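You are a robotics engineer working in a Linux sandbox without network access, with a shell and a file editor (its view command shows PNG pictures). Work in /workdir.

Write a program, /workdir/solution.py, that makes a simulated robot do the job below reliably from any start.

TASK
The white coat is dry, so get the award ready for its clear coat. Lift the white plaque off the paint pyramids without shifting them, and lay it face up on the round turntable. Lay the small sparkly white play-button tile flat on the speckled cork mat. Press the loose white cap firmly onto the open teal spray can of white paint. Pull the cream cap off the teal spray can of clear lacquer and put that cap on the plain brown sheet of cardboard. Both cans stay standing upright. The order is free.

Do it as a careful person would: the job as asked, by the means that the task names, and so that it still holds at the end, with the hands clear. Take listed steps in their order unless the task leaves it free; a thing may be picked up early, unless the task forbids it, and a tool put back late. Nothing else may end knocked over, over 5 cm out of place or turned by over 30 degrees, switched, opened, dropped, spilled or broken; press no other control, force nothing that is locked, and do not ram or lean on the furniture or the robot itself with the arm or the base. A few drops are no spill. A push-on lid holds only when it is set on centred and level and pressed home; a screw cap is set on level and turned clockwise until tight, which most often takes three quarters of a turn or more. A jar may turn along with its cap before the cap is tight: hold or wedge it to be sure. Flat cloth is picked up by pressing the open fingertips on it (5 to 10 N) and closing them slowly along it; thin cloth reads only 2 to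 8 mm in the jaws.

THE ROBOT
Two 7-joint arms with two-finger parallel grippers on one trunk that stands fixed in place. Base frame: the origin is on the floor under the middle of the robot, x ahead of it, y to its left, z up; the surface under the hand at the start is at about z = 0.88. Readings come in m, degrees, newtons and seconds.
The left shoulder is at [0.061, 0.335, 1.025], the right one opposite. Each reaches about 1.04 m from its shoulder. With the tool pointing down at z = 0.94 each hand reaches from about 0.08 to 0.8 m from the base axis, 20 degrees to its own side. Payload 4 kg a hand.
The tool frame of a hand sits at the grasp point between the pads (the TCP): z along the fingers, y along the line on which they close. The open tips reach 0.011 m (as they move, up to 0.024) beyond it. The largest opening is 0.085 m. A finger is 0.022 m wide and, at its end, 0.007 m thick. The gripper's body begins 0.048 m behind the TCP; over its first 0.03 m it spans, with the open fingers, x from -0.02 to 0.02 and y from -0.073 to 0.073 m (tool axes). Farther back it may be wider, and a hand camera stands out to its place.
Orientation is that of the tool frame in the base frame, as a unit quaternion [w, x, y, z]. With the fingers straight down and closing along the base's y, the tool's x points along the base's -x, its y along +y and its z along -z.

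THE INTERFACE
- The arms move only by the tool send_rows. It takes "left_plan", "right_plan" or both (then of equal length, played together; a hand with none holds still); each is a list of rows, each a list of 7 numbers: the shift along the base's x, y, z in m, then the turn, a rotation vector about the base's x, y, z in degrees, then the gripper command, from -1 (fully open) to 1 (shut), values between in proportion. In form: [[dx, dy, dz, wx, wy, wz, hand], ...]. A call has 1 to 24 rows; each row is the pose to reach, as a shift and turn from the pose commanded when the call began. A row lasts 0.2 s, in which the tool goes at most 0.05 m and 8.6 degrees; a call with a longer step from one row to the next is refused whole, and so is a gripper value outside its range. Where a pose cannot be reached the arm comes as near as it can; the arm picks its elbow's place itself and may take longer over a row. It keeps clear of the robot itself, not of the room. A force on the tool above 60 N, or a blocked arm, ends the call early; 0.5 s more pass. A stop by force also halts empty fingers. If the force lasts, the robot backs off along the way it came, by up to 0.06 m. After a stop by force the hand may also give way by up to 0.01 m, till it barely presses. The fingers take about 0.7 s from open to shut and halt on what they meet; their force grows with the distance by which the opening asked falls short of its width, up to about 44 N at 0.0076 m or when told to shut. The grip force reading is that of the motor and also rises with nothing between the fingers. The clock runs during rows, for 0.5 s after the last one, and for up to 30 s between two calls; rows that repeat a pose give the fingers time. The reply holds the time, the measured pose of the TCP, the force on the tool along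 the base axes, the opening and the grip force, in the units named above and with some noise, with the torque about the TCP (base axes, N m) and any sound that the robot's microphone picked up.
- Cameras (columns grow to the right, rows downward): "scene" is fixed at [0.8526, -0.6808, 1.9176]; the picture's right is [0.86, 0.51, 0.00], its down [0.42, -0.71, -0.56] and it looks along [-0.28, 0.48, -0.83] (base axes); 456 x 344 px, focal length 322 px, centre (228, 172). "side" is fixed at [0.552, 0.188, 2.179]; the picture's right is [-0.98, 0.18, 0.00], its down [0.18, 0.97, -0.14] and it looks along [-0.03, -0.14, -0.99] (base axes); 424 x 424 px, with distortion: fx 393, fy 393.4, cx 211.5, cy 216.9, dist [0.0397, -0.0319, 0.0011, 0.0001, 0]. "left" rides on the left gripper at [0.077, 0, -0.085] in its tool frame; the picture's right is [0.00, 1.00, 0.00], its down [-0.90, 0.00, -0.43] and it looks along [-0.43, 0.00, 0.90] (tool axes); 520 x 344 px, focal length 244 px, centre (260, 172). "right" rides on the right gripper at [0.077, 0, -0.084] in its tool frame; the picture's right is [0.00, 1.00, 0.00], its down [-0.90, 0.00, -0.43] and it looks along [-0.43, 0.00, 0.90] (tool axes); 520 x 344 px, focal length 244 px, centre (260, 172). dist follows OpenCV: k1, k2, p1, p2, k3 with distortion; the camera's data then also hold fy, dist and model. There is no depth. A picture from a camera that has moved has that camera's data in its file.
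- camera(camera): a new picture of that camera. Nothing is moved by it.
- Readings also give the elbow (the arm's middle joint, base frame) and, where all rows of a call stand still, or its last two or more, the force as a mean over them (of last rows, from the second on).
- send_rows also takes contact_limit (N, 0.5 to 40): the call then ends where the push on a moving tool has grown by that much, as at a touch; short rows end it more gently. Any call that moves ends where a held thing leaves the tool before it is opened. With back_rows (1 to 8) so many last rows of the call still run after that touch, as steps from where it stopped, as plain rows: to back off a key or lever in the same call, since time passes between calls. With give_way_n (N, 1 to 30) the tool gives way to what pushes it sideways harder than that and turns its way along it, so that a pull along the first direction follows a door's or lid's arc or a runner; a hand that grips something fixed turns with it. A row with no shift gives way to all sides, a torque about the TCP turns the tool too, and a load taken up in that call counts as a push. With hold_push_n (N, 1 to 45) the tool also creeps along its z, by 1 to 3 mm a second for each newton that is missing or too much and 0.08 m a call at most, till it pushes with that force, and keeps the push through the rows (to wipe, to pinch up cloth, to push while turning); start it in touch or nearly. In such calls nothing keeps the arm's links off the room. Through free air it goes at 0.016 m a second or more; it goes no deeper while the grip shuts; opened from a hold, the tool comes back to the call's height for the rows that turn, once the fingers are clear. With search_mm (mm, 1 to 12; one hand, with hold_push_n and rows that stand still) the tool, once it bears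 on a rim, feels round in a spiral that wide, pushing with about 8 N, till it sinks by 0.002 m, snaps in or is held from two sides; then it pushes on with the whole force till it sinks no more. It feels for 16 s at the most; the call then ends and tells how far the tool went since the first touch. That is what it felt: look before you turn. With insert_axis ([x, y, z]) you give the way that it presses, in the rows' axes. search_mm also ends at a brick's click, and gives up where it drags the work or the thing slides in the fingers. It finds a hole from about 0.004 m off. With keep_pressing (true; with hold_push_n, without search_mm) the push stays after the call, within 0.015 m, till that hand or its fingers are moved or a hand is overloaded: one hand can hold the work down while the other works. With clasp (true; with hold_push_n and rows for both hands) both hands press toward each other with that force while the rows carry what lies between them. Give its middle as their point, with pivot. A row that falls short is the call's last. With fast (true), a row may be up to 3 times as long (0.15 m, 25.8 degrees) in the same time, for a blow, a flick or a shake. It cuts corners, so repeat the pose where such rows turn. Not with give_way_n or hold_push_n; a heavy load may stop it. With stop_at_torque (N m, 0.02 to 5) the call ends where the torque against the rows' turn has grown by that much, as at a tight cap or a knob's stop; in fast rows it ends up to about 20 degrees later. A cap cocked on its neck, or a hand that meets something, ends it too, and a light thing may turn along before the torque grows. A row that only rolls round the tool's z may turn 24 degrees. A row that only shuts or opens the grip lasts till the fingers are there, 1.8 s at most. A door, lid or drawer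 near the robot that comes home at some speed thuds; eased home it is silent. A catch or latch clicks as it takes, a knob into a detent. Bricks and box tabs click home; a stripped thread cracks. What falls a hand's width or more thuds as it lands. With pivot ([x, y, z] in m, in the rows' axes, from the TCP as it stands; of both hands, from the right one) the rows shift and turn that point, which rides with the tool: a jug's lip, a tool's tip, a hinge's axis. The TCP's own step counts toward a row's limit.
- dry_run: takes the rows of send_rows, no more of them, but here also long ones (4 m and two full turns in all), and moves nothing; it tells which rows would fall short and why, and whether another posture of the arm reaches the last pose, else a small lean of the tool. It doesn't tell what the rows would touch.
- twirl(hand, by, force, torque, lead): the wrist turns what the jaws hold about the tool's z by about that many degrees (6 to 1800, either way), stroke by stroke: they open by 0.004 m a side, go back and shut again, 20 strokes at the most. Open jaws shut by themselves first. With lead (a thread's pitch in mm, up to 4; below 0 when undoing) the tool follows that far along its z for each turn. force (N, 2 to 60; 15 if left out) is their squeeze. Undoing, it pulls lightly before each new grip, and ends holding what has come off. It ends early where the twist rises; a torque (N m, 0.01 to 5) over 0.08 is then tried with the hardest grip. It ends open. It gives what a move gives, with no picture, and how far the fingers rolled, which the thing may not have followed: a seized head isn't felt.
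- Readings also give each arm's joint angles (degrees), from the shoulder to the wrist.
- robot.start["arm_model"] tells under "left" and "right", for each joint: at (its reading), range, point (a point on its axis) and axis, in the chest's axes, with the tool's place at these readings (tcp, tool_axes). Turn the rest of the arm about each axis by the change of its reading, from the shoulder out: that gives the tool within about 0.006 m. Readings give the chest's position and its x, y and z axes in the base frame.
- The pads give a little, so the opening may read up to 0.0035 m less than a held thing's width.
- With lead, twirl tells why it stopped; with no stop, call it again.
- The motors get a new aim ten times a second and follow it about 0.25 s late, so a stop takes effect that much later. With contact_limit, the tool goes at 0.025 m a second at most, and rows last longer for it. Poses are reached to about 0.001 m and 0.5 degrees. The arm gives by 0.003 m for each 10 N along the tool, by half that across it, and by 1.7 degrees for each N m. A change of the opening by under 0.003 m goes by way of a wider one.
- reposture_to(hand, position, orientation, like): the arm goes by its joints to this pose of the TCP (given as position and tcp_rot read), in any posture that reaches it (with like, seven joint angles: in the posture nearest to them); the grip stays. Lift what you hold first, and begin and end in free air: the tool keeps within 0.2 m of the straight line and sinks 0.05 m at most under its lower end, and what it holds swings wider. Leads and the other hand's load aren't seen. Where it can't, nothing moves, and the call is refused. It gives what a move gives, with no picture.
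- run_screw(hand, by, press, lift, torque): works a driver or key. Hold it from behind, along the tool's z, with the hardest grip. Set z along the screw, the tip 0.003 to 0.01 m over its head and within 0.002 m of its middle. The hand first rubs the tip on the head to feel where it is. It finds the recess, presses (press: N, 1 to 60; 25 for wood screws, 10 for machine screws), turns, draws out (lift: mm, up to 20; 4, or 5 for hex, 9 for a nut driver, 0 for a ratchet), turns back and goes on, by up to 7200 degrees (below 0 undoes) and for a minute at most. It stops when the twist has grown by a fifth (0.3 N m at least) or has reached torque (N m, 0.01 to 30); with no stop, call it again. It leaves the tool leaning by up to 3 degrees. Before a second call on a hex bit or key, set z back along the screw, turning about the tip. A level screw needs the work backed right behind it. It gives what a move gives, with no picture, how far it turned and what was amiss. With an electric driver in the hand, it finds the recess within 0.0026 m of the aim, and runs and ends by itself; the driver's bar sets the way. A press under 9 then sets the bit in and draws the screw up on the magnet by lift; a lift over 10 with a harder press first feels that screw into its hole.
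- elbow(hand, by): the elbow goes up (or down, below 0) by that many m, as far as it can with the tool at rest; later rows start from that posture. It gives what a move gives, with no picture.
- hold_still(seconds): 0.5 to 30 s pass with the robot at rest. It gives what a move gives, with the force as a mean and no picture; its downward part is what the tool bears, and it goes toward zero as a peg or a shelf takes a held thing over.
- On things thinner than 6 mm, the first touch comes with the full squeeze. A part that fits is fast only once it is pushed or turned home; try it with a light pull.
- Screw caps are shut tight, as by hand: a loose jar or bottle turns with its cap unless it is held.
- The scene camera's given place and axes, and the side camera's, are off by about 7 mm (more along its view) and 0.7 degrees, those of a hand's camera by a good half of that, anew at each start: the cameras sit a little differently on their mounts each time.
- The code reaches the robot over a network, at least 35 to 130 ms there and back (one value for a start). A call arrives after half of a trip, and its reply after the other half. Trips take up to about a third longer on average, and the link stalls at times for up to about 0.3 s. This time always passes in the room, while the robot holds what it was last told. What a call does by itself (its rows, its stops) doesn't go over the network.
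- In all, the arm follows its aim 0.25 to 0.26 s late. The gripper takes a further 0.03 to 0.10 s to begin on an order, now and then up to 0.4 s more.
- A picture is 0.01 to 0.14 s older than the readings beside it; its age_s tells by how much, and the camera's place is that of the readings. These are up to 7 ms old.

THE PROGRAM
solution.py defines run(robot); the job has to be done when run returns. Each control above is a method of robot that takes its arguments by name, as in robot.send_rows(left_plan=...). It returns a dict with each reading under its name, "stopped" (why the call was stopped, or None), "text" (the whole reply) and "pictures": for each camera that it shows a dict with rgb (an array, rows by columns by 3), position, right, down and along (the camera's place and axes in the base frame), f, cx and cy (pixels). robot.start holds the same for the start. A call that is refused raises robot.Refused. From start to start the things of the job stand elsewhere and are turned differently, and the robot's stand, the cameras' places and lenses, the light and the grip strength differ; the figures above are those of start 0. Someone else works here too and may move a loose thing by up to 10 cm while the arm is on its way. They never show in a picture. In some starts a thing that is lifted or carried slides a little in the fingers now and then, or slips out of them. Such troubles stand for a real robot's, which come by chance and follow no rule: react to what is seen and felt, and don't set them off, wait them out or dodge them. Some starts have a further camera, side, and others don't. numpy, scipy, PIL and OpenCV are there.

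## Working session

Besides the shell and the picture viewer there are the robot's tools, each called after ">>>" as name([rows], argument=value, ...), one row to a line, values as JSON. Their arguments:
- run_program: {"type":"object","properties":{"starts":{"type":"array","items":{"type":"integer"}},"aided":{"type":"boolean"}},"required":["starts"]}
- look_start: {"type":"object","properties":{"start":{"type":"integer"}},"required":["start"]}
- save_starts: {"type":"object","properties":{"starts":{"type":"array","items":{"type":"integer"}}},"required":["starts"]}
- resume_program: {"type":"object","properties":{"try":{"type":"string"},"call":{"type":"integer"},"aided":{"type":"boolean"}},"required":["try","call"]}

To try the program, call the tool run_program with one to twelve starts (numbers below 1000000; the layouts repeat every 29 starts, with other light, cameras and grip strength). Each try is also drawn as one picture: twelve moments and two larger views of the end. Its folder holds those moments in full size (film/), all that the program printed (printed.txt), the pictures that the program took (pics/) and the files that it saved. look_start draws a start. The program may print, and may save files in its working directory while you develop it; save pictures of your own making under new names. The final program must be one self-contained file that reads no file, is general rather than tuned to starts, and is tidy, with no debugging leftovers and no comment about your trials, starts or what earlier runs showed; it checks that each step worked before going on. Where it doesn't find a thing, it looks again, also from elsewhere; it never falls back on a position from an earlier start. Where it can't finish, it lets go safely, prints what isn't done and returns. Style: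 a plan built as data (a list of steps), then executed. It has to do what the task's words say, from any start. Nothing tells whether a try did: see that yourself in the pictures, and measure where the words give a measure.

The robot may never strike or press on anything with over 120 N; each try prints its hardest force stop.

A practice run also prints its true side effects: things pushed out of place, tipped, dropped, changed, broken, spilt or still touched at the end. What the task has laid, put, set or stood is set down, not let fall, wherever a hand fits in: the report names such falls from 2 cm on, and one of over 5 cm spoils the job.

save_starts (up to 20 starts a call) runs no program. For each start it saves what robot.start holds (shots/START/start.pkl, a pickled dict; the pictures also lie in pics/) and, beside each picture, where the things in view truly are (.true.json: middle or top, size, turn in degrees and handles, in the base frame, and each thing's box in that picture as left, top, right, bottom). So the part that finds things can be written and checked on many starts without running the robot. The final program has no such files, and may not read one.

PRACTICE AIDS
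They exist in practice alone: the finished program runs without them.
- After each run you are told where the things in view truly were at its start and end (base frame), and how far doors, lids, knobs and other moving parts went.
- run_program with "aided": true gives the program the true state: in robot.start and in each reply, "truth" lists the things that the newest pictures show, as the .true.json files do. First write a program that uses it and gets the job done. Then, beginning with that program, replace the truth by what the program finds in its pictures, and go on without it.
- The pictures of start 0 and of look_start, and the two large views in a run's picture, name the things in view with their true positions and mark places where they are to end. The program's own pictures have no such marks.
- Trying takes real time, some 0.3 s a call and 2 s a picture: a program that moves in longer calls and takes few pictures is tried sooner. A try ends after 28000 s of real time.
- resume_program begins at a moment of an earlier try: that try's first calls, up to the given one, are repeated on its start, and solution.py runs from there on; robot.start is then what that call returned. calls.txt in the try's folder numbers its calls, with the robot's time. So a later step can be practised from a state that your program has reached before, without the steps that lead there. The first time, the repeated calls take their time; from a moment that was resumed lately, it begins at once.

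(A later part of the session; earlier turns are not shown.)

View /workdir/dev/m.png

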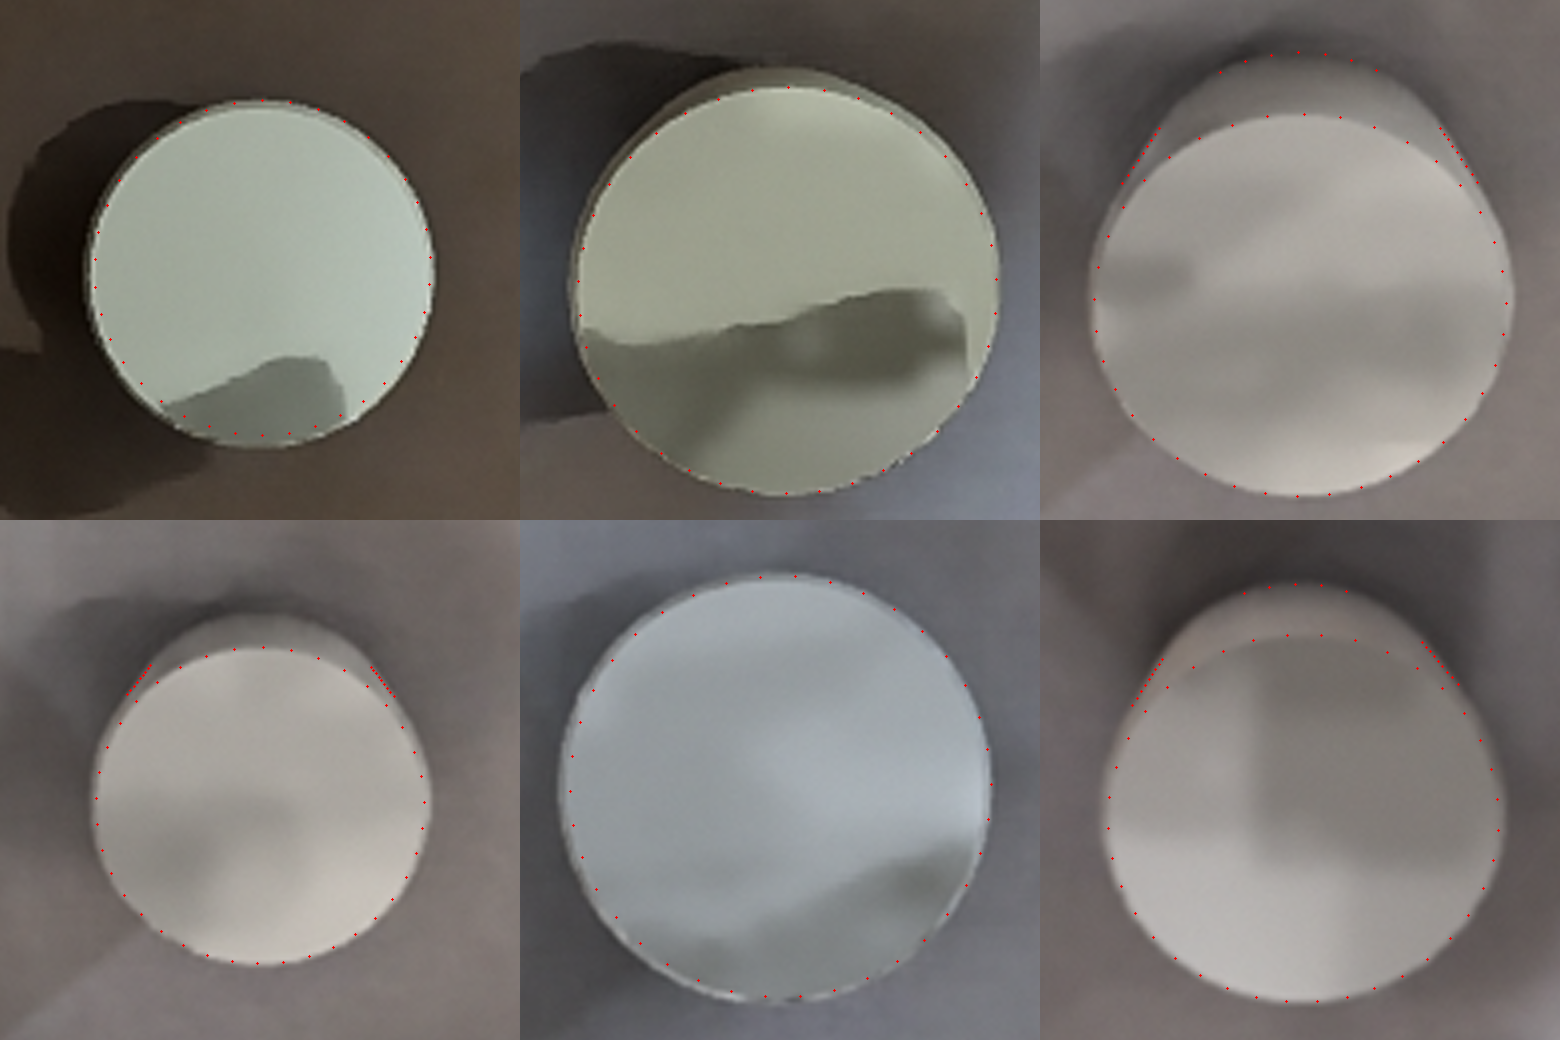

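```bash
cd /workdir/dev; wc -l p*.py; cat p0_head.py p1_arm.py
```

```text
   54 p0_head.py
  259 p1_arm.py
  196 p2_things.py
  310 p3_eyes.py
   32 p3_truth.py
  123 p3b_eyes.py
  674 p4_job.py
   72 p9_log.py
 1720 total
"""Get the award ready for its clear coat.

The hand cameras find the things by their known shapes.  PLAN, at the end of
the file, lists the steps; each is carried out, checked and, if need be, tried
again.  Lengths are in metres, angles in degrees and forces in newtons.
"""
from collections import Counter
from contextlib import suppress
from copy import copy
from dataclasses import dataclass, field, replace
from functools import cached_property, partial
from itertools import product

import cv2
import numpy as np
from scipy.ndimage import maximum_filter, minimum_filter1d
from scipy.spatial import ConvexHull
from scipy.spatial.transform import Rotation

TABLE = 0.88
UP = np.array([0.0, 0.0, 1.0])
OPEN = 0.085
WORK_AREA = (0.15, -0.9), (0.95, 0.8)


class Trouble(Exception):
    """A step has gone wrong; the text tells how."""


def turn(vector):
    """The rotation matrix of a rotation vector in degrees."""
    return Rotation.from_rotvec(vector, degrees=True).as_matrix()


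def turn_vector(matrix):
    return Rotation.from_matrix(matrix).as_rotvec(degrees=True)


def wrap(angle, period=360.0):
    return (angle + period / 2) % period - period / 2


def bearing(vector):
    return float(np.degrees(np.arctan2(vector[1], vector[0])))


def level(angle):
    """The level unit vector with that bearing."""
    return np.array([np.cos(np.radians(angle)), np.sin(np.radians(angle)), 0.0])


def length(vector):
    return float(np.linalg.norm(vector))


# ------------------------------------------------------------------ the arms

@dataclass(frozen=True)
class Pose:
    """A tool pose whose fingers close along a level line.

    The hand camera lies on the side of `heading`, and the fingers lean from
    straight down toward that side by `tilt`.
    """
    at: np.ndarray
    heading: float
    tilt: float

    @cached_property
    def rot(self):
        return turn(UP * self.heading) @ turn([0, -self.tilt, 0]) @ np.diag([1.0, -1.0, -1.0])

    def shifted(self, by):
        return replace(self, at=self.at + by)

    def raised(self, by):
        return self.shifted(UP * by)

    def at_height(self, z):
        return self.raised(z - self.at[2])

    def backed(self, by):
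        return self.shifted(-by * self.rot[:, 2])

    def toward(self, other, share):
        return Pose(self.at + share * (other.at - self.at),
                    self.heading + share * (other.heading - self.heading),
                    self.tilt + share * (other.tilt - self.tilt))


def steps_along(poses, shift, angle):
    """The poses after the first, filled in so that no step is longer than asked."""
    steps = []
    for a, b in zip(poses, poses[1:]):
        turned = np.hypot(b.heading - a.heading, b.tilt - a.tilt)
        count = int(np.ceil(max(length(b.at - a.at) / shift, turned / angle) - 1e-6))
        steps += [a.toward(b, k / count) for k in range(1, count + 1)]
    return steps or [poses[-1]]


def tip_reach(opening):
    """How far the fingertips, which swing on links, stand out beyond the TCP."""
    link = 0.0572
    return 0.0243 - link + np.sqrt(link ** 2 - (opening / 2 - 0.005) ** 2)


@dataclass
class Load:
    """A held thing, with its foot and axes in the tool frame and the opening that holds it."""
    thing: "Thing"
    foot: np.ndarray
    rot: np.ndarray
    width: float

    def carried_to(self, at, rot):
        return replace(self.thing, foot=at + rot @ self.foot, rot=rot @ self.rot)

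    def resting_on(self, point, heading, lean=0.0):
        """The tool pose that rests it on a point, leaning by `lean` from upright."""
        upright = np.degrees(np.arctan2(self.rot[0, 2], -self.rot[2, 2]))
        pose = Pose(np.zeros(3), heading, float(wrap(upright + lean)))
        thing = self.carried_to(pose.at, pose.rot)
        return pose.shifted(point - (*thing.middle[:2], thing.bottom))


class Link:
    """The robot, with its newest readings."""

    def __init__(self, robot):
        self.robot = robot
        self.readings = robot.start

    def call(self, control, **arguments):
        try:
            reply = getattr(self.robot, control)(**arguments)
        except self.robot.Refused as refusal:
            raise Trouble(f"{control} was refused: {refusal}") from refusal
        if "left_position" in reply:
            self.readings = reply
        return reply


class Arm:
    UPPER, FORE, HAND = 0.4208, 0.3143, 0.3095

    def __init__(self, link, name):
        self.link, self.name = link, name
        self.side = 1 if name == "left" else -1
        self.shoulder = np.array([0.061, 0.335 * self.side, 1.025])
        self.asked_opening = OPEN
        self.partner, self.load = None, None
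        self.pose = self.measured_pose(near=self.outward(self.position))

    def reading(self, key):
        return np.array(self.link.readings[f"{self.name}_{key}"])

    @property
    def position(self):
        return self.reading("position")

    @property
    def rot(self):
        return Rotation.from_quat(np.roll(self.reading("tcp_rot"), -1)).as_matrix()

    @property
    def opening(self):
        return float(self.reading("opening"))

    def measured_pose(self, near):
        rot = self.rot
        heading = near + wrap(bearing(rot[:, 1]) + 90 - near)
        tilt = np.degrees(np.arctan2(rot[:, 2] @ level(heading), -rot[2, 2]))
        return Pose(self.position, heading, float(tilt))

    def outward(self, point):
        """The bearing of a point from the shoulder."""
        return bearing(point - self.shoulder)

    def headings(self, point, spread=120, step=15):
        return [self.outward(point) + off for off in range(-spread, spread + 1, step)]

    def hold(self, thing):
        """Note that the fingers hold the thing, where it is now."""
        self.load = Load(thing, self.rot.T @ (thing.foot - self.position), self.rot.T @ thing.rot,
                         self.opening)

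    def follow_load(self):
        if self.load:
            self.load.thing.place_like(self.load.carried_to(self.position, self.rot))

    def lost_load(self):
        return self.load is not None and abs(self.opening - self.load.width) > 0.008

    # What the arm can reach, and the room that it takes.

    def wrist_and_elbow(self, pose):
        wrist = pose.at - self.HAND * pose.rot[:, 2]
        span = length(wrist - self.shoulder)
        along = (wrist - self.shoulder) / span
        above = UP - along[2] * along
        base = (self.UPPER ** 2 - self.FORE ** 2 + span ** 2) / (2 * span)
        rise = np.sqrt(max(self.UPPER ** 2 - base ** 2, 0.0))
        return wrist, self.shoulder + base * along + rise * above / max(length(above), 1e-6)

    def slack(self, pose):
        """How far inside its reach the arm is at a pose; below 0 outside."""
        wrist, elbow = self.wrist_and_elbow(pose)
        offset = wrist - self.shoulder
        bend = np.degrees(np.arccos(np.clip((wrist - elbow) @ pose.rot[:, 2] / self.FORE, -1, 1)))
        return min(0.726 - length(offset), length(offset) - 0.265,
                   length(offset[:2]) - 0.08, offset[0] + 0.02, (116 - bend) / 200)

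    def drawn_in(self, pose):
        """The pose, moved toward the shoulder as far as is needed to reach it."""
        inward = -level(self.outward(pose.at))
        for distance in np.arange(0, 0.3, 0.01):
            if self.slack(pose.shifted(distance * inward)) > 0.005:
                return pose.shifted(distance * inward)
        return pose

    def balls(self, pose, opening=OPEN):
        """Balls (x, y, z, radius) that cover the hand and the forearm."""
        hand = [(0, 0, -depth, 0.047) for depth in (0.115, 0.15, 0.19, 0.23, 0.27, 0.31)]
        hand.append((0.077, 0, -0.09, 0.03))
        for side in (-1, 1):
            finger = side * (opening / 2 + 0.005)
            hand += [(0, finger, tip_reach(opening) - 0.011, 0.011), (0, finger, -0.015, 0.013),
                     (0, finger, -0.035, 0.018), (0, side * 0.052, -0.062, 0.023),
                     (0, side * 0.018, -0.07, 0.023), (0.055, side * 0.025, -0.16, 0.025)]
        hand = np.array(hand)
        hand[:, :3] = pose.at + hand[:, :3] @ pose.rot.T
        wrist, elbow = self.wrist_and_elbow(pose)
        forearm = [(*(wrist + share * (elbow - wrist)), 0.05) for share in (0.2, 0.4, 0.6)]
        return np.vstack([hand, forearm])

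    def balls_now(self):
        """Balls that cover the whole arm as it stands."""
        wrist, elbow = self.wrist_and_elbow(self.pose)[0], self.reading("elbow")
        links = [(*(end + share * (elbow - end)), 0.055)
                 for end in (wrist, self.shoulder) for share in np.linspace(0.15, 1, 6)]
        return np.vstack([self.balls(self.pose, self.opening), links])

    def hulls(self):
        """Sets of points whose convex hulls cover the gripper as it stands."""
        tip, pad = tip_reach(self.opening), self.opening / 2
        cuts = [(0.011, pad, pad + 0.007, tip), (0.011, pad, pad + 0.0135, tip - 0.024),
                (0.013, pad, pad + 0.017, tip - 0.034), (0.017, pad - 0.003, pad + 0.031, tip - 0.045),
                (0.02, 0.006 + pad / 4, 0.066 + pad / 4, -0.06)]
        hulls = [list(product((-0.023, 0.023), (-0.03, 0.03), (-0.0535, -0.07)))]
        for side in (-1, 1):
            faces = [list(product((-x, x), (side * y, side * y_out), (z,))) for x, y, y_out, z in cuts]
            hulls += [near + far for near, far in zip(faces, faces[1:])]
        return [self.position + np.array(hull) @ self.rot.T for hull in hulls]

    # Motion.

    def rows(self, poses):
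        start, hand = self.pose, 1 - 2 * self.asked_opening / OPEN
        return [[*map(float, pose.at - start.at), *map(float, turn_vector(pose.rot @ start.rot.T)),
                 float(hand)] for pose in poses]

    def can_follow(self, poses):
        steps = steps_along([self.pose, *poses], 0.2, 30)
        reply = self.link.call("dry_run", **{f"{self.name}_plan": self.rows(steps[:24])})
        return f"{self.name} hand would fall short" not in reply

    def send(self, steps, **options):
        reply = self.link.call("send_rows", **{f"{self.name}_plan": self.rows(steps)}, **options)
        self.pose = steps[-1]
        if reply["stopped"]:
            self.pose = self.measured_pose(near=self.pose.heading)
        if self.lost_load():
            raise Trouble(f"the {self.load.thing.name} has slipped from the fingers")
        self.follow_load()
        return reply

    def go(self, *poses, step=0.048, angle=8.0):
        """Move through free air."""
        steps = steps_along([self.pose, *poses], step, angle)
        for first in range(0, len(steps), 20):
            reply = self.send(steps[first:first + 20])
            if reply["stopped"]:
                raise Trouble(f"the {self.name} hand was stopped: {reply['stopped']}")
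            if length(self.position - self.pose.at) > 0.012:
                self.pose = self.measured_pose(near=self.pose.heading)
                raise Trouble(f"the {self.name} hand did not get where it was sent")

    def trim(self, goal):
        """Go to a near pose, and take out what the reading shows to be left over."""
        self.go(goal, step=0.015)
        if length(self.position - goal.at) > 0.0012:
            self.pose = replace(self.pose, at=self.position)
            self.go(goal)

    def feel(self, goal, force, step=0.004):
        """Creep toward a pose till the push grows by `force`; gives (touched, sounds)."""
        steps, sounds = steps_along([self.pose, goal], step, 1.0), ""
        for first in range(0, len(steps), 24):
            reply = self.send(steps[first:first + 24], contact_limit=force)
            sounds += str(reply.get("heard", ""))
            if reply["stopped"]:
                return True, sounds
        return False, sounds

    def set_opening(self, opening):
        self.asked_opening = opening
        self.send([self.pose] * 2)

    def push(self):
        """The upward force on the tool at rest."""
        self.link.call("hold_still", seconds=0.6)
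        return float(self.reading("force")[2])
```

```bash
cd /workdir/dev; cat p2_things.py p3_eyes.py
```

```text
# ---------------------------------------------------------------- the things

def ring(z, a, b=None, squareness=2.0, face=90.0, middle=0.0, hole=False):
    """Points along a level edge, |x/a|^s + |y/b|^s = 1, in a thing's own axes.

    A row holds a point, its tangent and the normals of the two faces that meet
    there: the upright wall, and a face whose normal rises by `face` degrees.
    """
    angle = np.linspace(0, 2 * np.pi, 721)
    unit = np.column_stack([np.cos(angle), np.sin(angle)])
    line = unit * (a, b or a) / np.linalg.norm(unit, squareness, axis=1, keepdims=True)
    way = np.append(0, np.cumsum(np.linalg.norm(np.diff(line, axis=0), axis=1)))
    count = int(np.clip(way[-1] / 0.005, 24, 100))
    picks = np.searchsorted(way, (np.arange(count) + 0.5) * way[-1] / count)
    tangents = np.pad(line[picks + 1] - line[picks - 1], ((0, 0), (0, 1)))
    tangents /= np.linalg.norm(tangents, axis=1, keepdims=True)
    walls = np.cross(tangents, UP) * (-1 if hole else 1)
    faces = np.cos(np.radians(face)) * walls + np.sin(np.radians(face)) * UP
    points = np.column_stack([line[picks] + (middle, 0), np.full(count, z)])
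    return np.stack([points, tangents, walls, faces], axis=1)


@dataclass(eq=False)
class Thing:
    """A box of half sizes `half` or a cylinder of `radius`, with the edges that it shows."""
    name: str
    half: tuple
    radius: float
    height: float
    rings: tuple = ()
    patches: tuple = ()
    foot: np.ndarray = field(default_factory=lambda: UP * TABLE)
    rot: np.ndarray = field(default_factory=lambda: np.eye(3))
    found: bool = False
    fallen: bool = False

    @property
    def yaw(self):
        return bearing(self.rot[:, 0])

    @property
    def lean(self):
        return float(np.degrees(np.arccos(np.clip(self.rot[2, 2], -1, 1))))

    @property
    def middle(self):
        return self.point(z=self.height / 2)

    @property
    def size(self):
        """The radius of the ball that holds it."""
        return float(np.hypot(length(self.half) + self.radius, self.height / 2))

    @property
    def bottom(self):
        rises = np.abs(self.rot[2])
        return self.middle[2] - rises @ (*self.half, self.height / 2) - self.radius * length(rises[:2])

    @property
    def top(self):
        return 2 * self.middle[2] - self.bottom

    def point(self, x=0.0, y=0.0, z=0.0):
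        return self.foot + self.rot @ [x, y, z]

    def moved(self, step):
        """A copy, shifted by step[:3] and turned about its middle by step[3:]."""
        rot = turn(step[3:]) @ self.rot
        return replace(self, rot=rot, foot=self.middle + step[:3] - rot[:, 2] * self.height / 2)

    def place_like(self, other):
        self.foot, self.rot = other.foot, other.rot

    def beside(self, points):
        """How far points lie outside its walls; below 0 inside."""
        out = np.abs((points - self.foot) @ self.rot[:, :2]) - self.half
        return np.linalg.norm(np.maximum(out, 0), axis=-1) + np.minimum(out.max(axis=-1), 0) - self.radius

    def distance(self, points):
        beside = self.beside(points)
        beyond = np.abs((points - self.middle) @ self.rot[:, 2]) - self.height / 2
        outside = np.hypot(np.maximum(beside, 0), np.maximum(beyond, 0))
        return outside + np.minimum(np.maximum(beside, beyond), 0)

    def rim_points(self):
        return self.foot + np.concatenate(self.rings)[::4, 0] @ self.rot.T

    def outline(self, eye):
        """The points and tangents of the edges that face an eye."""
        eye = (eye - self.foot) @ self.rot
        edges = np.concatenate(self.rings)
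        toward = eye - edges[:, 0]
        toward /= np.linalg.norm(toward, axis=1, keepdims=True)
        edges = edges[np.einsum("nfk,nk->nf", edges[:, 2:], toward).max(axis=1) > 0.08, :2]
        if self.radius and length(eye[:2]) > 1.25 * self.radius:
            aside = np.degrees(np.arccos(self.radius / length(eye[:2])))
            flanks = [(self.radius * level(bearing(eye) + side * aside) + UP * z, UP)
                      for side in (-1, 1) for z in np.arange(0.004, min(self.height, CAN_RIM) - 0.006, 0.005)]
            edges = np.concatenate([edges, flanks])
        return self.foot + edges[:, 0] @ self.rot.T, edges[:, 1] @ self.rot.T


CAN_RIM = 0.156
CAN_OF = {"white cap": "white can", "cream cap": "lacquer can"}
PYRAMID_HEIGHT = 0.047
WINDOW_MIDDLE, WINDOW_HALF = 0.029, (0.0275, 0.04)

# Colours, as logarithms: red over green, blue over green, brightness and speckle.
WHITE, CREAM = (0.0, -0.01, 5.2, -5.0), (0.03, -0.16, 5.15, -5.0)
TEAL, SPARKLY = (-0.07, 0.02, 4.3, -4.15), (-0.015, -0.01, 5.3, -3.75)
CORK, BROWN, WOOD = (0.18, -0.31, 4.9, -4.3), (0.18, -0.19, 4.5, -4.6), (0.09, -0.19, 5.1, -4.7)
COLOUR_SPREAD = (0.06, 0.06, 0.6, 0.6)


def top_patch(colour, z, a, b, middle=0.0):
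    """Spots on a level face, each with its normal, and their colour."""
    steps = np.linspace(-1, 1, 5)
    return np.array([((middle + a * x, b * y, z), UP) for x, y in product(steps, steps)]), colour


def wall_patch(colour, radius, *heights):
    return np.array([(radius * level(angle) + UP * z, level(angle))
                     for angle, z in product(range(0, 360, 20), heights)]), colour


def slab(name, a, b, height, patch, squareness=60.0, more=()):
    return Thing(name, (a, b), 0.0, height, [ring(height, a, b, squareness), *more], [patch])


def plaque_shape():
    rings = [ring(z, *WINDOW_HALF, 5.1, face, WINDOW_MIDDLE, hole=True)
             for z, face in ((0.0192, 90), (0.0, -90))]
    return slab("plaque", 0.089, 0.073, 0.0192, top_patch(WHITE, 0.019, 0.03, 0.06, -0.045),
                more=[*rings, ring(0.0, 0.089, 0.073, 60.0, -90)])


def cap_shape(name, colour):
    return Thing(name, (0, 0), 0.0325, 0.0508, [ring(0.0508, 0.0305), ring(0.0, 0.0325, face=-90)],
                 [top_patch(colour, 0.0508, 0.018, 0.018), wall_patch(colour, 0.0325, 0.025)])


@dataclass(eq=False)
class Can(Thing):
    """A spray can.  `home` is where it stood, while it is set aside."""
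    colour: tuple = WHITE
    capped: bool = False
    home: np.ndarray = None

    def set_capped(self, capped):
        self.capped = capped
        self.rings = [ring(0.003, 0.033, face=-90), ring(0.121, 0.0333, face=0)]
        self.patches = [wall_patch(TEAL, 0.033, 0.01, 0.05, 0.11), wall_patch(self.colour, 0.033, 0.137)]
        if capped:
            self.rings += [ring(0.151, 0.033, face=0), ring(CAN_RIM, 0.0325, face=0), ring(0.2065, 0.0305)]
            self.patches.append(top_patch(self.colour, 0.206, 0.018, 0.018))
        else:
            self.rings += [ring(0.152, 0.0328, face=50), ring(0.1972, 0.0074)]
        return self


@dataclass(eq=False)
class Heap:
    """An obstacle with upright walls; a row of `walls` holds a wall's normal and offset."""
    walls: np.ndarray
    top: float

    def distance(self, points):
        beside = (points[..., :2] @ self.walls[:, :2].T + self.walls[:, 2]).max(axis=-1)
        return np.maximum(beside, points[..., 2] - self.top)


def pads(arm):
    """The outline of a hand's finger pads, as its own camera sees them."""
    tip, inner = tip_reach(arm.opening), arm.opening / 2 + 0.00025
    lines = [((0.0084, inner + 0.0015, tip), (0.0084, inner + 0.006, tip), 6),
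             ((0.008, inner, tip), (-0.007, inner, tip), 8),
             ((-0.011, inner, tip - 0.005), (-0.011, inner, tip - 0.033), 12),
             ((0.0084, inner + 0.0082, tip - 0.002), (0.0084, inner + 0.0082, tip - 0.009), 5)]
    rows = np.array([(point, np.subtract(b, a), -UP, -UP)
                     for a, b, count in lines for point in np.linspace(a, b, count)])
    return Thing("pads", (0, 0), 0.0, 0.0, [rows, rows * (1, -1, 1)], [], arm.position, arm.rot)


def the_things():
    return {thing.name: thing for thing in (
        Can("white can", (0, 0), 0.033, 0.206, colour=WHITE).set_capped(False),
        Can("lacquer can", (0, 0), 0.033, 0.206, colour=CREAM).set_capped(True),
        Thing("turntable", (0, 0), 0.12, 0.028, [ring(0.028, 0.12)], [top_patch(WOOD, 0.028, 0.045, 0.045)]),
        replace(plaque_shape(), foot=UP * (TABLE + PYRAMID_HEIGHT)),
        cap_shape("white cap", WHITE),
        slab("tile", 0.045, 0.0326, 0.0055, top_patch(SPARKLY, 0.006, 0.038, 0.026), 16.0),
        slab("mat", 0.1145, 0.11, 0.005, top_patch(CORK, 0.005, 0.095, 0.095)),
        slab("cardboard", 0.1005, 0.097, 0.001, top_patch(BROWN, 0.001, 0.08, 0.08)),
        cap_shape("cream cap", CREAM))}


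# ------------------------------------------------------------------ pictures

def sample(image, pixels):
    """The image at a two-dimensional array of pixel positions."""
    return cv2.remap(image, (pixels - 0.5).astype(np.float32), None, cv2.INTER_LINEAR,
                     borderMode=cv2.BORDER_REPLICATE)


def colours_of(shades):
    red, green, blue = np.moveaxis(shades, -1, 0)
    colours = np.dstack([red - green, blue - green, (red + green + blue) / 3])
    smooth = cv2.GaussianBlur(colours, (0, 0), 1.5)
    speckle = cv2.medianBlur(np.linalg.norm((colours - smooth)[..., :2], axis=2), 5)
    return np.dstack([smooth, np.log(speckle + 0.003)])


@dataclass
class Camera:
    """What is learnt of a hand camera: the step from its given pose, and its colour cast."""
    mount: np.ndarray = field(default_factory=lambda: np.zeros(6))
    cast: np.ndarray = field(default_factory=lambda: np.zeros(4))


class View:
    """A picture from a hand camera, with what is known to hide parts of it."""
    REACH = 22

    def __init__(self, picture, camera, arm, things):
        self.shades = np.log(np.asarray(picture["rgb"], np.float32) + 16)
        self.colours = colours_of(self.shades)
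        self.given_eye = np.array(picture["position"], float)
        self.given_axes = np.column_stack([picture[key] for key in ("right", "down", "along")])
        self.focal, self.centre = picture["f"], np.array([picture["cx"], picture["cy"]])
        self.camera, self.things = camera, things
        self.hulls, self.pads, self.balls = arm.hulls(), pads(arm), arm.partner.balls_now()
        self.update()

    def update(self):
        """Take over the camera's newest correction, and mask the gripper."""
        self.eye = self.given_eye + self.given_axes @ self.camera.mount[:3]
        self.axes = self.given_axes @ turn(self.camera.mount[3:])
        self.usable = np.zeros(self.shades.shape[:2], np.uint8)
        self.usable[2:-2, 2:-2] = 255
        for hull in self.hulls:
            corners = cv2.convexHull(self.pixels(hull).astype(np.int32))
            cv2.fillConvexPoly(self.usable, corners, 0)
            cv2.polylines(self.usable, [corners], True, 0, 7)

    def pixels(self, points):
        local = (points - self.eye) @ self.axes
        return self.centre + self.focal * local[..., :2] / np.maximum(local[..., 2:], 1e-3)

    def shows(self, points, thing):
        """Which points of a thing are in the picture, with nothing known before them."""
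        shown = sample(self.usable, self.pixels(points)[None])[0] > 250
        rays = points[shown] - self.eye
        reach = np.linalg.norm(rays, axis=1, keepdims=True)
        rays /= reach

        def passing(middles, radii):
            along = rays @ (middles - self.eye).T
            near = np.sum((middles - self.eye) ** 2, axis=1) - along ** 2 < radii ** 2
            return along, near & (along > 0) & (along < reach + radii)

        hidden = passing(self.balls[:, :3], self.balls[:, 3] + 0.004)[1].any(axis=1)
        for blocker in self.things:
            if not blocker.found or blocker.name == thing.name or blocker.top < thing.bottom + 0.003:
                continue
            along, near = passing(blocker.middle[None], blocker.size)
            near = near[:, 0]
            if near.any() and blocker.distance(thing.middle) > 0:
                depths = along[near] + np.linspace(-1, 1, 31) * blocker.size
                gaps = blocker.distance(self.eye + rays[near, None] * depths[..., None])
                hidden[near] |= np.any((gaps < 0.002) & (depths < reach[near] - 0.008), axis=1)
        shown[shown] = ~hidden
        return shown

    def likeness(self, thing, spots, colour):
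        """For each spot that is in view and not washed out, how like that colour it is."""
        points, normals = thing.foot + spots[:, 0] @ thing.rot.T, spots[:, 1] @ thing.rot.T
        toward = self.eye - points
        seen = sample(self.colours, self.pixels(points)[None])[0] - self.camera.cast
        shown = np.sum(toward * normals, axis=1) > 0.15 * np.linalg.norm(toward, axis=1)
        shown &= self.shows(points, thing) & (seen[:, 2] < 5.56)
        return np.exp(-0.5 * np.sum(((seen[shown] - colour) / COLOUR_SPREAD) ** 2, axis=1))

    def edges(self, thing):
        """What the picture shows across a thing's outline.

        For each point in view: how far a step of the thing, and one of the camera, moves it
        across the outline, and the strength and exact place of each edge within REACH pixels.
        """
        points, tangents = thing.outline(self.eye)
        shown = self.shows(points, thing) if len(points) else []
        points, tangents = points[shown], tangents[shown]
        if not len(points):
            return *np.zeros((2, 0, 6)), *np.zeros((2, 0, 2 * self.REACH + 1))
        pixels = self.pixels(points)
        slopes = np.dstack([self.pixels(points + step) - pixels for step in 1e-5 * np.eye(3)]) / 1e-5
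        along = np.einsum("npk,nk->np", slopes, tangents)
        along /= np.linalg.norm(along, axis=1, keepdims=True)
        across = along[:, ::-1] * (1, -1)
        offsets = np.arange(-self.REACH - 2, self.REACH + 3)
        lines = pixels[:, None] + offsets[:, None] * across[:, None]
        strips = np.array([sample(self.shades, lines + aside * along[:, None]) for aside in range(-3, 4)])
        mean = strips.mean(axis=0)
        step = np.linalg.norm(mean[:, 2:] - mean[:, :-2], axis=2)
        clutter = np.linalg.norm(strips[2:] - strips[:-2], axis=3).mean(axis=0)[:, 2:-2]
        before, at, after = step[:, :-2], step[:, 1:-1], step[:, 2:]
        sharp = at - minimum_filter1d(step, 7, axis=1)[:, 1:-1]
        peaks = (at >= before) & (at > after) & (sample(self.usable, lines[:, 2:-2]) > 0)
        strength = peaks * sharp / (sharp + clutter + 0.03)
        place = offsets[2:-2] + peaks * (after - before) / np.maximum(4 * at - 2 * (before + after), 1e-6)
        push = np.einsum("npk,np->nk", slopes, across)
        by_thing = np.hstack([push, np.radians(np.cross(points - thing.middle, push))])
        by_camera = -np.hstack([push @ self.axes, np.radians(np.cross(points - self.eye, push)) @ self.axes])
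        return by_thing, by_camera, strength, place


# ------------------------------------------------------------ fitting shapes

def all_edges(thing, views):
    return [np.concatenate(parts) for parts in zip(*(view.edges(thing) for view in views))]


def nearest_edges(strength, place, width):
    """For each point the weight and place of the edge that most likely belongs to it."""
    weights = strength * np.exp(-0.5 * (place / width) ** 2)
    best = np.arange(len(weights)), weights.argmax(axis=1)
    return weights[best], place[best]


def settle(thing, views, freedom):
    """The thing, moved onto the edges near it.  The rows of `freedom` are likely steps."""
    dice, gone = np.random.default_rng(0), np.zeros(len(freedom))
    offsets = np.arange(-2 * View.REACH, 2 * View.REACH + 1) / 2
    for share, width in ((1.0, 2.5), (0.35, 1.5), (0.12, 1.0)):
        by_thing, _, strength, place = all_edges(thing, views)
        fits = np.zeros((len(strength), len(offsets)), np.float32)
        for column in range(strength.shape[1]):
            rows = np.nonzero(strength[:, column] > 0.05)[0]
            spread = np.exp(-0.5 * ((place[rows, column, None] - offsets) / width) ** 2)
            fits[rows] = np.maximum(fits[rows], strength[rows, column, None] * spread)
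        fits[:, [0, -1]] = 0
        steps = share * dice.normal(size=(60 * len(freedom) ** 2, len(freedom)))
        steps[0] = 0
        columns = np.rint(2 * (steps @ freedom @ by_thing.T + View.REACH)).astype(int)
        gains = fits[np.arange(len(fits)), np.clip(columns, 0, len(offsets) - 1)].sum(axis=1)
        step = steps[np.argmax(gains - 0.5 * np.sum((gone + steps) ** 2, axis=1))]
        thing, gone = thing.moved(step @ freedom), gone + step
    for width in (1.5, 1.0):
        by_thing, _, strength, place = all_edges(thing, views)
        weights, offsets = nearest_edges(strength, place, width)
        slopes = by_thing @ freedom.T
        step = np.linalg.solve(slopes.T * weights @ slopes + np.eye(len(freedom)),
                               slopes.T @ (weights * offsets) - gone)
        thing, gone = thing.moved(step @ freedom), gone + step
    return thing


def sliding(thing, shift):
    """Likely steps of a thing that keeps its height and lean."""
    steps = np.diag([shift, shift, 0, 0, 0, np.degrees(shift / thing.size)])
    return steps[[0, 1]] if thing.radius and abs(thing.rot[2, 2]) > 0.999 else steps[[0, 1, 5]]


def slipping(arm):
    """Likely steps of a thing between the fingers."""
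    shifts, turns = arm.rot * (0.003, 0.0015, 0.003), arm.rot * (1.0, 5.0, 1.0)
    return np.block([[shifts.T, np.zeros((3, 3))], [np.zeros((3, 3)), turns.T]])


def colour_rating(thing, views):
    patches = [np.concatenate([view.likeness(thing, *patch) for view in views]) for patch in thing.patches]
    return min([1.0] + [(likeness.sum() + 2) / (len(likeness) + 3) for likeness in patches])


def edge_rating(thing, views):
    _, _, strength, place = all_edges(thing, views)
    return nearest_edges(strength, place, 1.5)[0].sum() / (len(strength) + 10)


def rating(thing, views):
    """How well edges and colours bear out a thing's place, from 0 to 1."""
    return edge_rating(thing, views) * min(colour_rating(thing, views) / 0.5, 1.0)


def best_fit(starts, views, freedom):
    fits = [settle(start, views, freedom) for start in starts]
    fits = sorted(fits, key=lambda fit: -edge_rating(fit, views))[:3]
    return max((settle(fit, views, freedom) for fit in fits), key=lambda fit: edge_rating(fit, views))


class Chart:
    """The edges that some views show on level planes over a part of the table."""
    CELL, MARGIN = 0.003, 54

    def __init__(self, views, low, high):
        self.views, self.planes = views, {}
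        margin = self.CELL * self.MARGIN
        axes = [np.arange(a - margin, b + margin, self.CELL) for a, b in zip(low, high)]
        self.grid = np.stack(np.meshgrid(*axes, [0.0], indexing="ij"), axis=-1)[:, :, 0]

    @classmethod
    def around(cls, point, reach, views):
        return cls(views, point[:2] - reach, point[:2] + reach)

    def plane(self, z):
        """The mean edge in each cell, as a vector at twice the angle of its normal."""
        if z not in self.planes:
            total, count = 0.0, 0.4
            for view in self.views:
                pixels = view.pixels(self.grid + UP * z)
                shades = sample(view.shades, pixels)
                usable = cv2.erode(sample(view.usable, pixels), None) > 250
                x, y = (cv2.Sobel(shades, -1, *order) / 4 for order in ((0, 1), (1, 0)))
                x, y = (slope - cv2.GaussianBlur(slope, (0, 0), 2.0) for slope in (x, y))
                xx, xy, yy = (np.einsum("ijc,ijc->ij", *pair) for pair in ((x, x), (x, y), (y, y)))
                size = np.sqrt(xx + yy + 1e-9)
                total += usable * (xx - yy + 2j * xy) / (size * (size + 0.1))
                count += usable
            edges = (total / count).astype(np.complex64)
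            self.planes[z] = cv2.GaussianBlur(np.dstack([edges.real, edges.imag]), (0, 0), 0.7)
        return self.planes[z]

    def match(self, thing):
        """For each place of the thing's middle, how well its rings lie on edges."""
        edges = np.concatenate(thing.rings)[:, :2] @ thing.rot.T
        points, tangents = edges[:, 0] + thing.foot, edges[:, 1]
        if thing.lean > 45:
            points, tangents = thing.outline(thing.middle + 0.25 * UP)
        points = points - thing.middle * (1, 1, 0)
        normals = (tangents[:, 1] - 1j * tangents[:, 0]) ** 2
        cells = np.rint(points[:, :2] / self.CELL).astype(int) + self.MARGIN
        layers, total = np.rint(points[:, 2] / 0.005), 0.0
        for layer in np.unique(layers):
            pattern = np.zeros((2 * self.MARGIN + 1,) * 2, np.complex64)
            np.add.at(pattern, tuple(cells[layers == layer].T), normals[layers == layer])
            pattern = np.dstack([pattern.real, pattern.imag])
            total += cv2.matchTemplate(self.plane(0.005 * layer), pattern, cv2.TM_CCORR)
        return total / len(points)

    def guesses(self, thing, count):
        """The most likely places and turns of a thing that keeps its height and lean."""
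        steps = sliding(thing, 0.007)
        full = 360 if len(thing.rings) > 1 and not thing.radius else 180
        yaws = np.arange(0, full, steps[2, 5]) if len(steps) == 3 else [0.0]
        turned = [thing.moved(np.array([0, 0, 0, 0, 0, yaw])) for yaw in yaws]
        matches = np.array([self.match(each) for each in turned])
        best = matches.max(axis=0)
        peaks = np.argwhere((best == maximum_filter(best, 7)) & (best > 0.06))
        found = []
        for row, column in sorted(peaks, key=lambda cell: -best[tuple(cell)])[:8 * count]:
            each = turned[matches[:, row, column].argmax()]
            shift = self.grid[row + self.MARGIN, column + self.MARGIN] - each.middle * (1, 1, 0)
            each = replace(each, foot=each.foot + shift)
            found.append((best[row, column] * colour_rating(each, self.views), each))
        return [each for _, each in sorted(found, key=lambda pair: -pair[0])[:count]]


def calibrate_on_pads(views):
    """Find a camera's place from its own finger pads; gives the picture that shows them best."""
    camera, lit = views[0].camera, copy(views[0])
    lit.shades, lit.hulls = np.max([view.shades for view in views], axis=0), []
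    lit.balls, lit.things = np.zeros((0, 4)), []
    lit.update()
    freedom = np.pad((lit.axes * (0.003, 0.003, 0.004)).T, ((0, 0), (0, 3)))
    fits = [replace(lit.pads, foot=lit.pads.foot + depth * lit.axes[:, 2])
            for depth in np.linspace(-0.016, 0.016, 5)]
    for _ in range(2):
        fits = [settle(fit, [lit], freedom) for fit in fits]
    best = max(fits, key=lambda fit: rating(fit, [lit]))
    camera.mount[:3] = (lit.pads.foot - best.foot) @ lit.axes
    colours = np.concatenate([view.colours[view.usable > 0] for view in views])
    bright = colours[colours[:, 2] > np.percentile(colours[:, 2], 65)]
    camera.cast[:2] = np.median(bright[:, :2], axis=0)
    for view in (lit, *views):
        view.update()
    return lit


def adjust(things, views, pad_views):
    """Fit the cameras' poses and the things' places to all the views together."""
    cameras = [view.camera for view in pad_views]
    columns = {id(each): slice(6 * k, 6 * k + 6) for k, each in enumerate([*cameras, *things])}
    spreads = np.concatenate([np.tile((0.003, 0.003, 0.007, 0.3, 0.3, 0.3), len(cameras)),
                              *(sliding(thing, 0.01).sum(axis=0) + 1e-7 for thing in things)])
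    sights = [(view, thing, 1.0) for view, thing in product(views, things)]
    sights += [(view, view.pads, 8.0) for view in pad_views]
    for width in (4.0, 3.0, 2.0, 1.5, 1.2, 1.0):
        normal = np.diag(spreads ** -2.0)
        pull = -normal @ np.concatenate([*(camera.mount for camera in cameras), np.zeros(6 * len(things))])
        for view, thing, trust in sights:
            by_thing, by_camera, strength, place = view.edges(thing)
            weights, offsets = nearest_edges(strength, place, width)
            slopes = np.zeros((len(weights), len(spreads)))
            slopes[:, columns[id(view.camera)]] = by_camera
            if id(thing) in columns:
                slopes[:, columns[id(thing)]] = by_thing
            normal += trust * slopes.T * weights @ slopes / width ** 2
            pull += trust * slopes.T @ (weights * offsets) / width ** 2
        step = np.linalg.solve(normal, pull)
        for camera in cameras:
            camera.mount += step[columns[id(camera)]]
        for thing in things:
            thing.place_like(thing.moved(step[columns[id(thing)]]))
        for view in (*views, *pad_views):
            view.update()
```

```bash
cd /workdir/dev; cat p3b_eyes.py
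```

```text
# ------------------------------------------------------------------ the eyes

def red_bag(views):
    """The big red bag of rags, from where all the views show red just above the table."""
    grid = np.stack(np.meshgrid(np.arange(0.3, 1.2, 0.005), np.arange(-1.1, 0.9, 0.005), [TABLE + 0.02]), -1)
    grid = grid[:, :, 0]
    red, seen = np.zeros((2, *grid.shape[:2]))
    for view in views:
        mask = np.uint8(255) * (view.colours[..., 0] - view.camera.cast[0] > 0.55)
        mask = cv2.morphologyEx(mask, cv2.MORPH_CLOSE, np.ones((15, 15), np.uint8))
        usable = sample(view.usable, view.pixels(grid)) > 250
        seen += usable
        red += usable & (sample(mask, view.pixels(grid)) > 127)
    _, labels, sizes, _ = cv2.connectedComponentsWithStats(np.uint8((red > 0) & (red == seen)))
    return [Heap(ConvexHull(grid[labels == label, :2]).equations, TABLE + 0.27)
            for label in range(1, len(sizes)) if sizes[label, cv2.CC_STAT_AREA] > 250]


class Eyes:
    """Keeps the things' places up to date from the hand cameras' pictures."""
    STILL_THERE, FOUND, SURE = 0.28, 0.4, 0.55

    def __init__(self, link, arms, things):
        self.link, self.arms, self.things = link, arms, things
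        self.cameras = {name: Camera() for name in arms}

    def view(self, arm, picture=None):
        if picture is None:
            picture = self.link.call("camera", camera=arm.name)["pictures"][arm.name]
        return View(picture, self.cameras[arm.name], arm, self.things.values())

    def survey(self, views, wanted):
        """Find the cameras' true poses, and the wanted things, in views of the whole table."""
        pad_views = [calibrate_on_pads([view for view in views if view.camera is camera])
                     for camera in self.cameras.values()]
        for thing in wanted:
            thing.found = False
        chart = Chart(views, *WORK_AREA)
        for thing in wanted:
            self.adopt(thing, self.fits(thing, chart), 0.25)
        adjust([thing for thing in wanted if thing.found and thing.height > 0.002], views, pad_views)

    @staticmethod
    def adopt(thing, fits, needed):
        """Take over the best of the fits (score, copy), if it is good enough."""
        score, fit = max(fits, key=lambda pair: pair[0], default=(0, None))
        if score >= needed:
            thing.place_like(fit)
            thing.found = True
        return score >= needed

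    def others(self, thing):
        return [other for other in self.things.values() if other.found and other.name != thing.name]

    def stances(self, thing):
        """Copies of a thing in the ways that it may rest."""
        if not thing.fallen:
            return [thing]
        heights = {TABLE} | {other.top for other in self.others(thing) if 0.01 < other.height < 0.03}
        if thing.name == "plaque":
            heights |= {TABLE + 0.014, TABLE + PYRAMID_HEIGHT}
        leans = (0, 90) if thing.height < 0.1 and thing.radius else (0,)
        copies = [replace(thing, rot=turn([0, lean, 0])) for lean in leans]
        return [replace(each, foot=each.foot + UP * (z - each.bottom)) for each, z in product(copies, heights)]

    def rested(self, thing):
        """The thing, set on the sheet or mat that lies under its middle."""
        if thing.fallen and thing.bottom < TABLE + 0.006:
            tops = [other.top for other in self.others(thing)
                    if other.top < TABLE + 0.007 and other.beside(thing.middle) < 0]
            return replace(thing, foot=thing.foot + UP * (max([TABLE, *tops]) - thing.bottom))
        return thing

    def fits(self, thing, chart):
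        """The likely places of a thing on a chart, each with its rating."""
        guesses = [self.rested(guess) for stance in self.stances(thing) for guess in chart.guesses(stance, 4)]
        fits = [settle(guess, chart.views, sliding(guess, 0.003)) for guess in guesses]
        return [(rating(fit, chart.views), fit) for fit in fits
                if all(other.distance(fit.middle) > 0 or other.height < 0.002 for other in self.others(thing))]

    def look(self, arm, thing):
        """Take a picture, and place the thing by it; gives whether it was seen."""
        views = [self.view(arm)]
        for other in self.others(thing):
            held = any(each.load and each.load.thing is other for each in self.arms.values())
            if other.height > 0.015 and not held and self.has_left(other, views):
                self.adopt(other, self.fits(other, Chart.around(other.middle, 0.13, views)), self.SURE)
        near = settle(thing, views, sliding(thing, 0.003))
        score = rating(near, views)
        fits = self.fits(thing, Chart.around(thing.middle, 0.13, views))
        return (self.adopt(thing, fits, max(score + 0.05, self.FOUND))
                or self.adopt(thing, [(score, near)], self.STILL_THERE))

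    def has_left(self, thing, views):
        points = thing.outline(views[0].eye)[0]
        return (views[0].shows(points, thing).mean() > 0.6
                and rating(settle(thing, views, sliding(thing, 0.002)), views) < self.STILL_THERE)

    def search(self, thing, chart):
        """Look for a lost thing on a chart.  One that fell may lean, and a cap may be on its can."""
        views, fits = chart.views, sorted(self.fits(thing, chart), key=lambda pair: -pair[0])
        seats = [replace(thing, foot=can.point(z=CAN_RIM), rot=np.eye(3)) for can in self.others(thing)
                 if CAN_OF.get(thing.name) == can.name]
        if thing.fallen:
            for start in [*seats, *(fit for _, fit in fits[:3])]:
                leans = [(0, 0, 0), *(10 * level(angle) for angle in range(0, 360, 90))]
                starts = [start.moved(np.array([0, 0, 0, *lean])) for lean in leans]
                fit = best_fit(starts, views, np.diag([0.003, 0.003, 0.003, 3, 3, 3]))
                fits.append((rating(fit, views) - 0.06, fit))
        return self.adopt(thing, fits, self.FOUND - 0.05)

    def look_in_hand(self, arm):
        """See how the load sits in the fingers."""
        views, thing, steps = [self.view(arm)], arm.load.thing, slipping(arm)
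        views[0].things = []
        starts = [thing.moved(x * steps[0] + z * steps[2]) for x, z in product((0, -2.5, 2.5), repeat=2)]
        shifted = best_fit(starts, views, steps[:3])
        turned = best_fit([thing, shifted], views, steps)
        fits = [(edge_rating(shifted, views), shifted), (edge_rating(turned, views) - 0.07, turned)]
        if self.adopt(thing, fits, self.STILL_THERE):
            arm.hold(thing)
```

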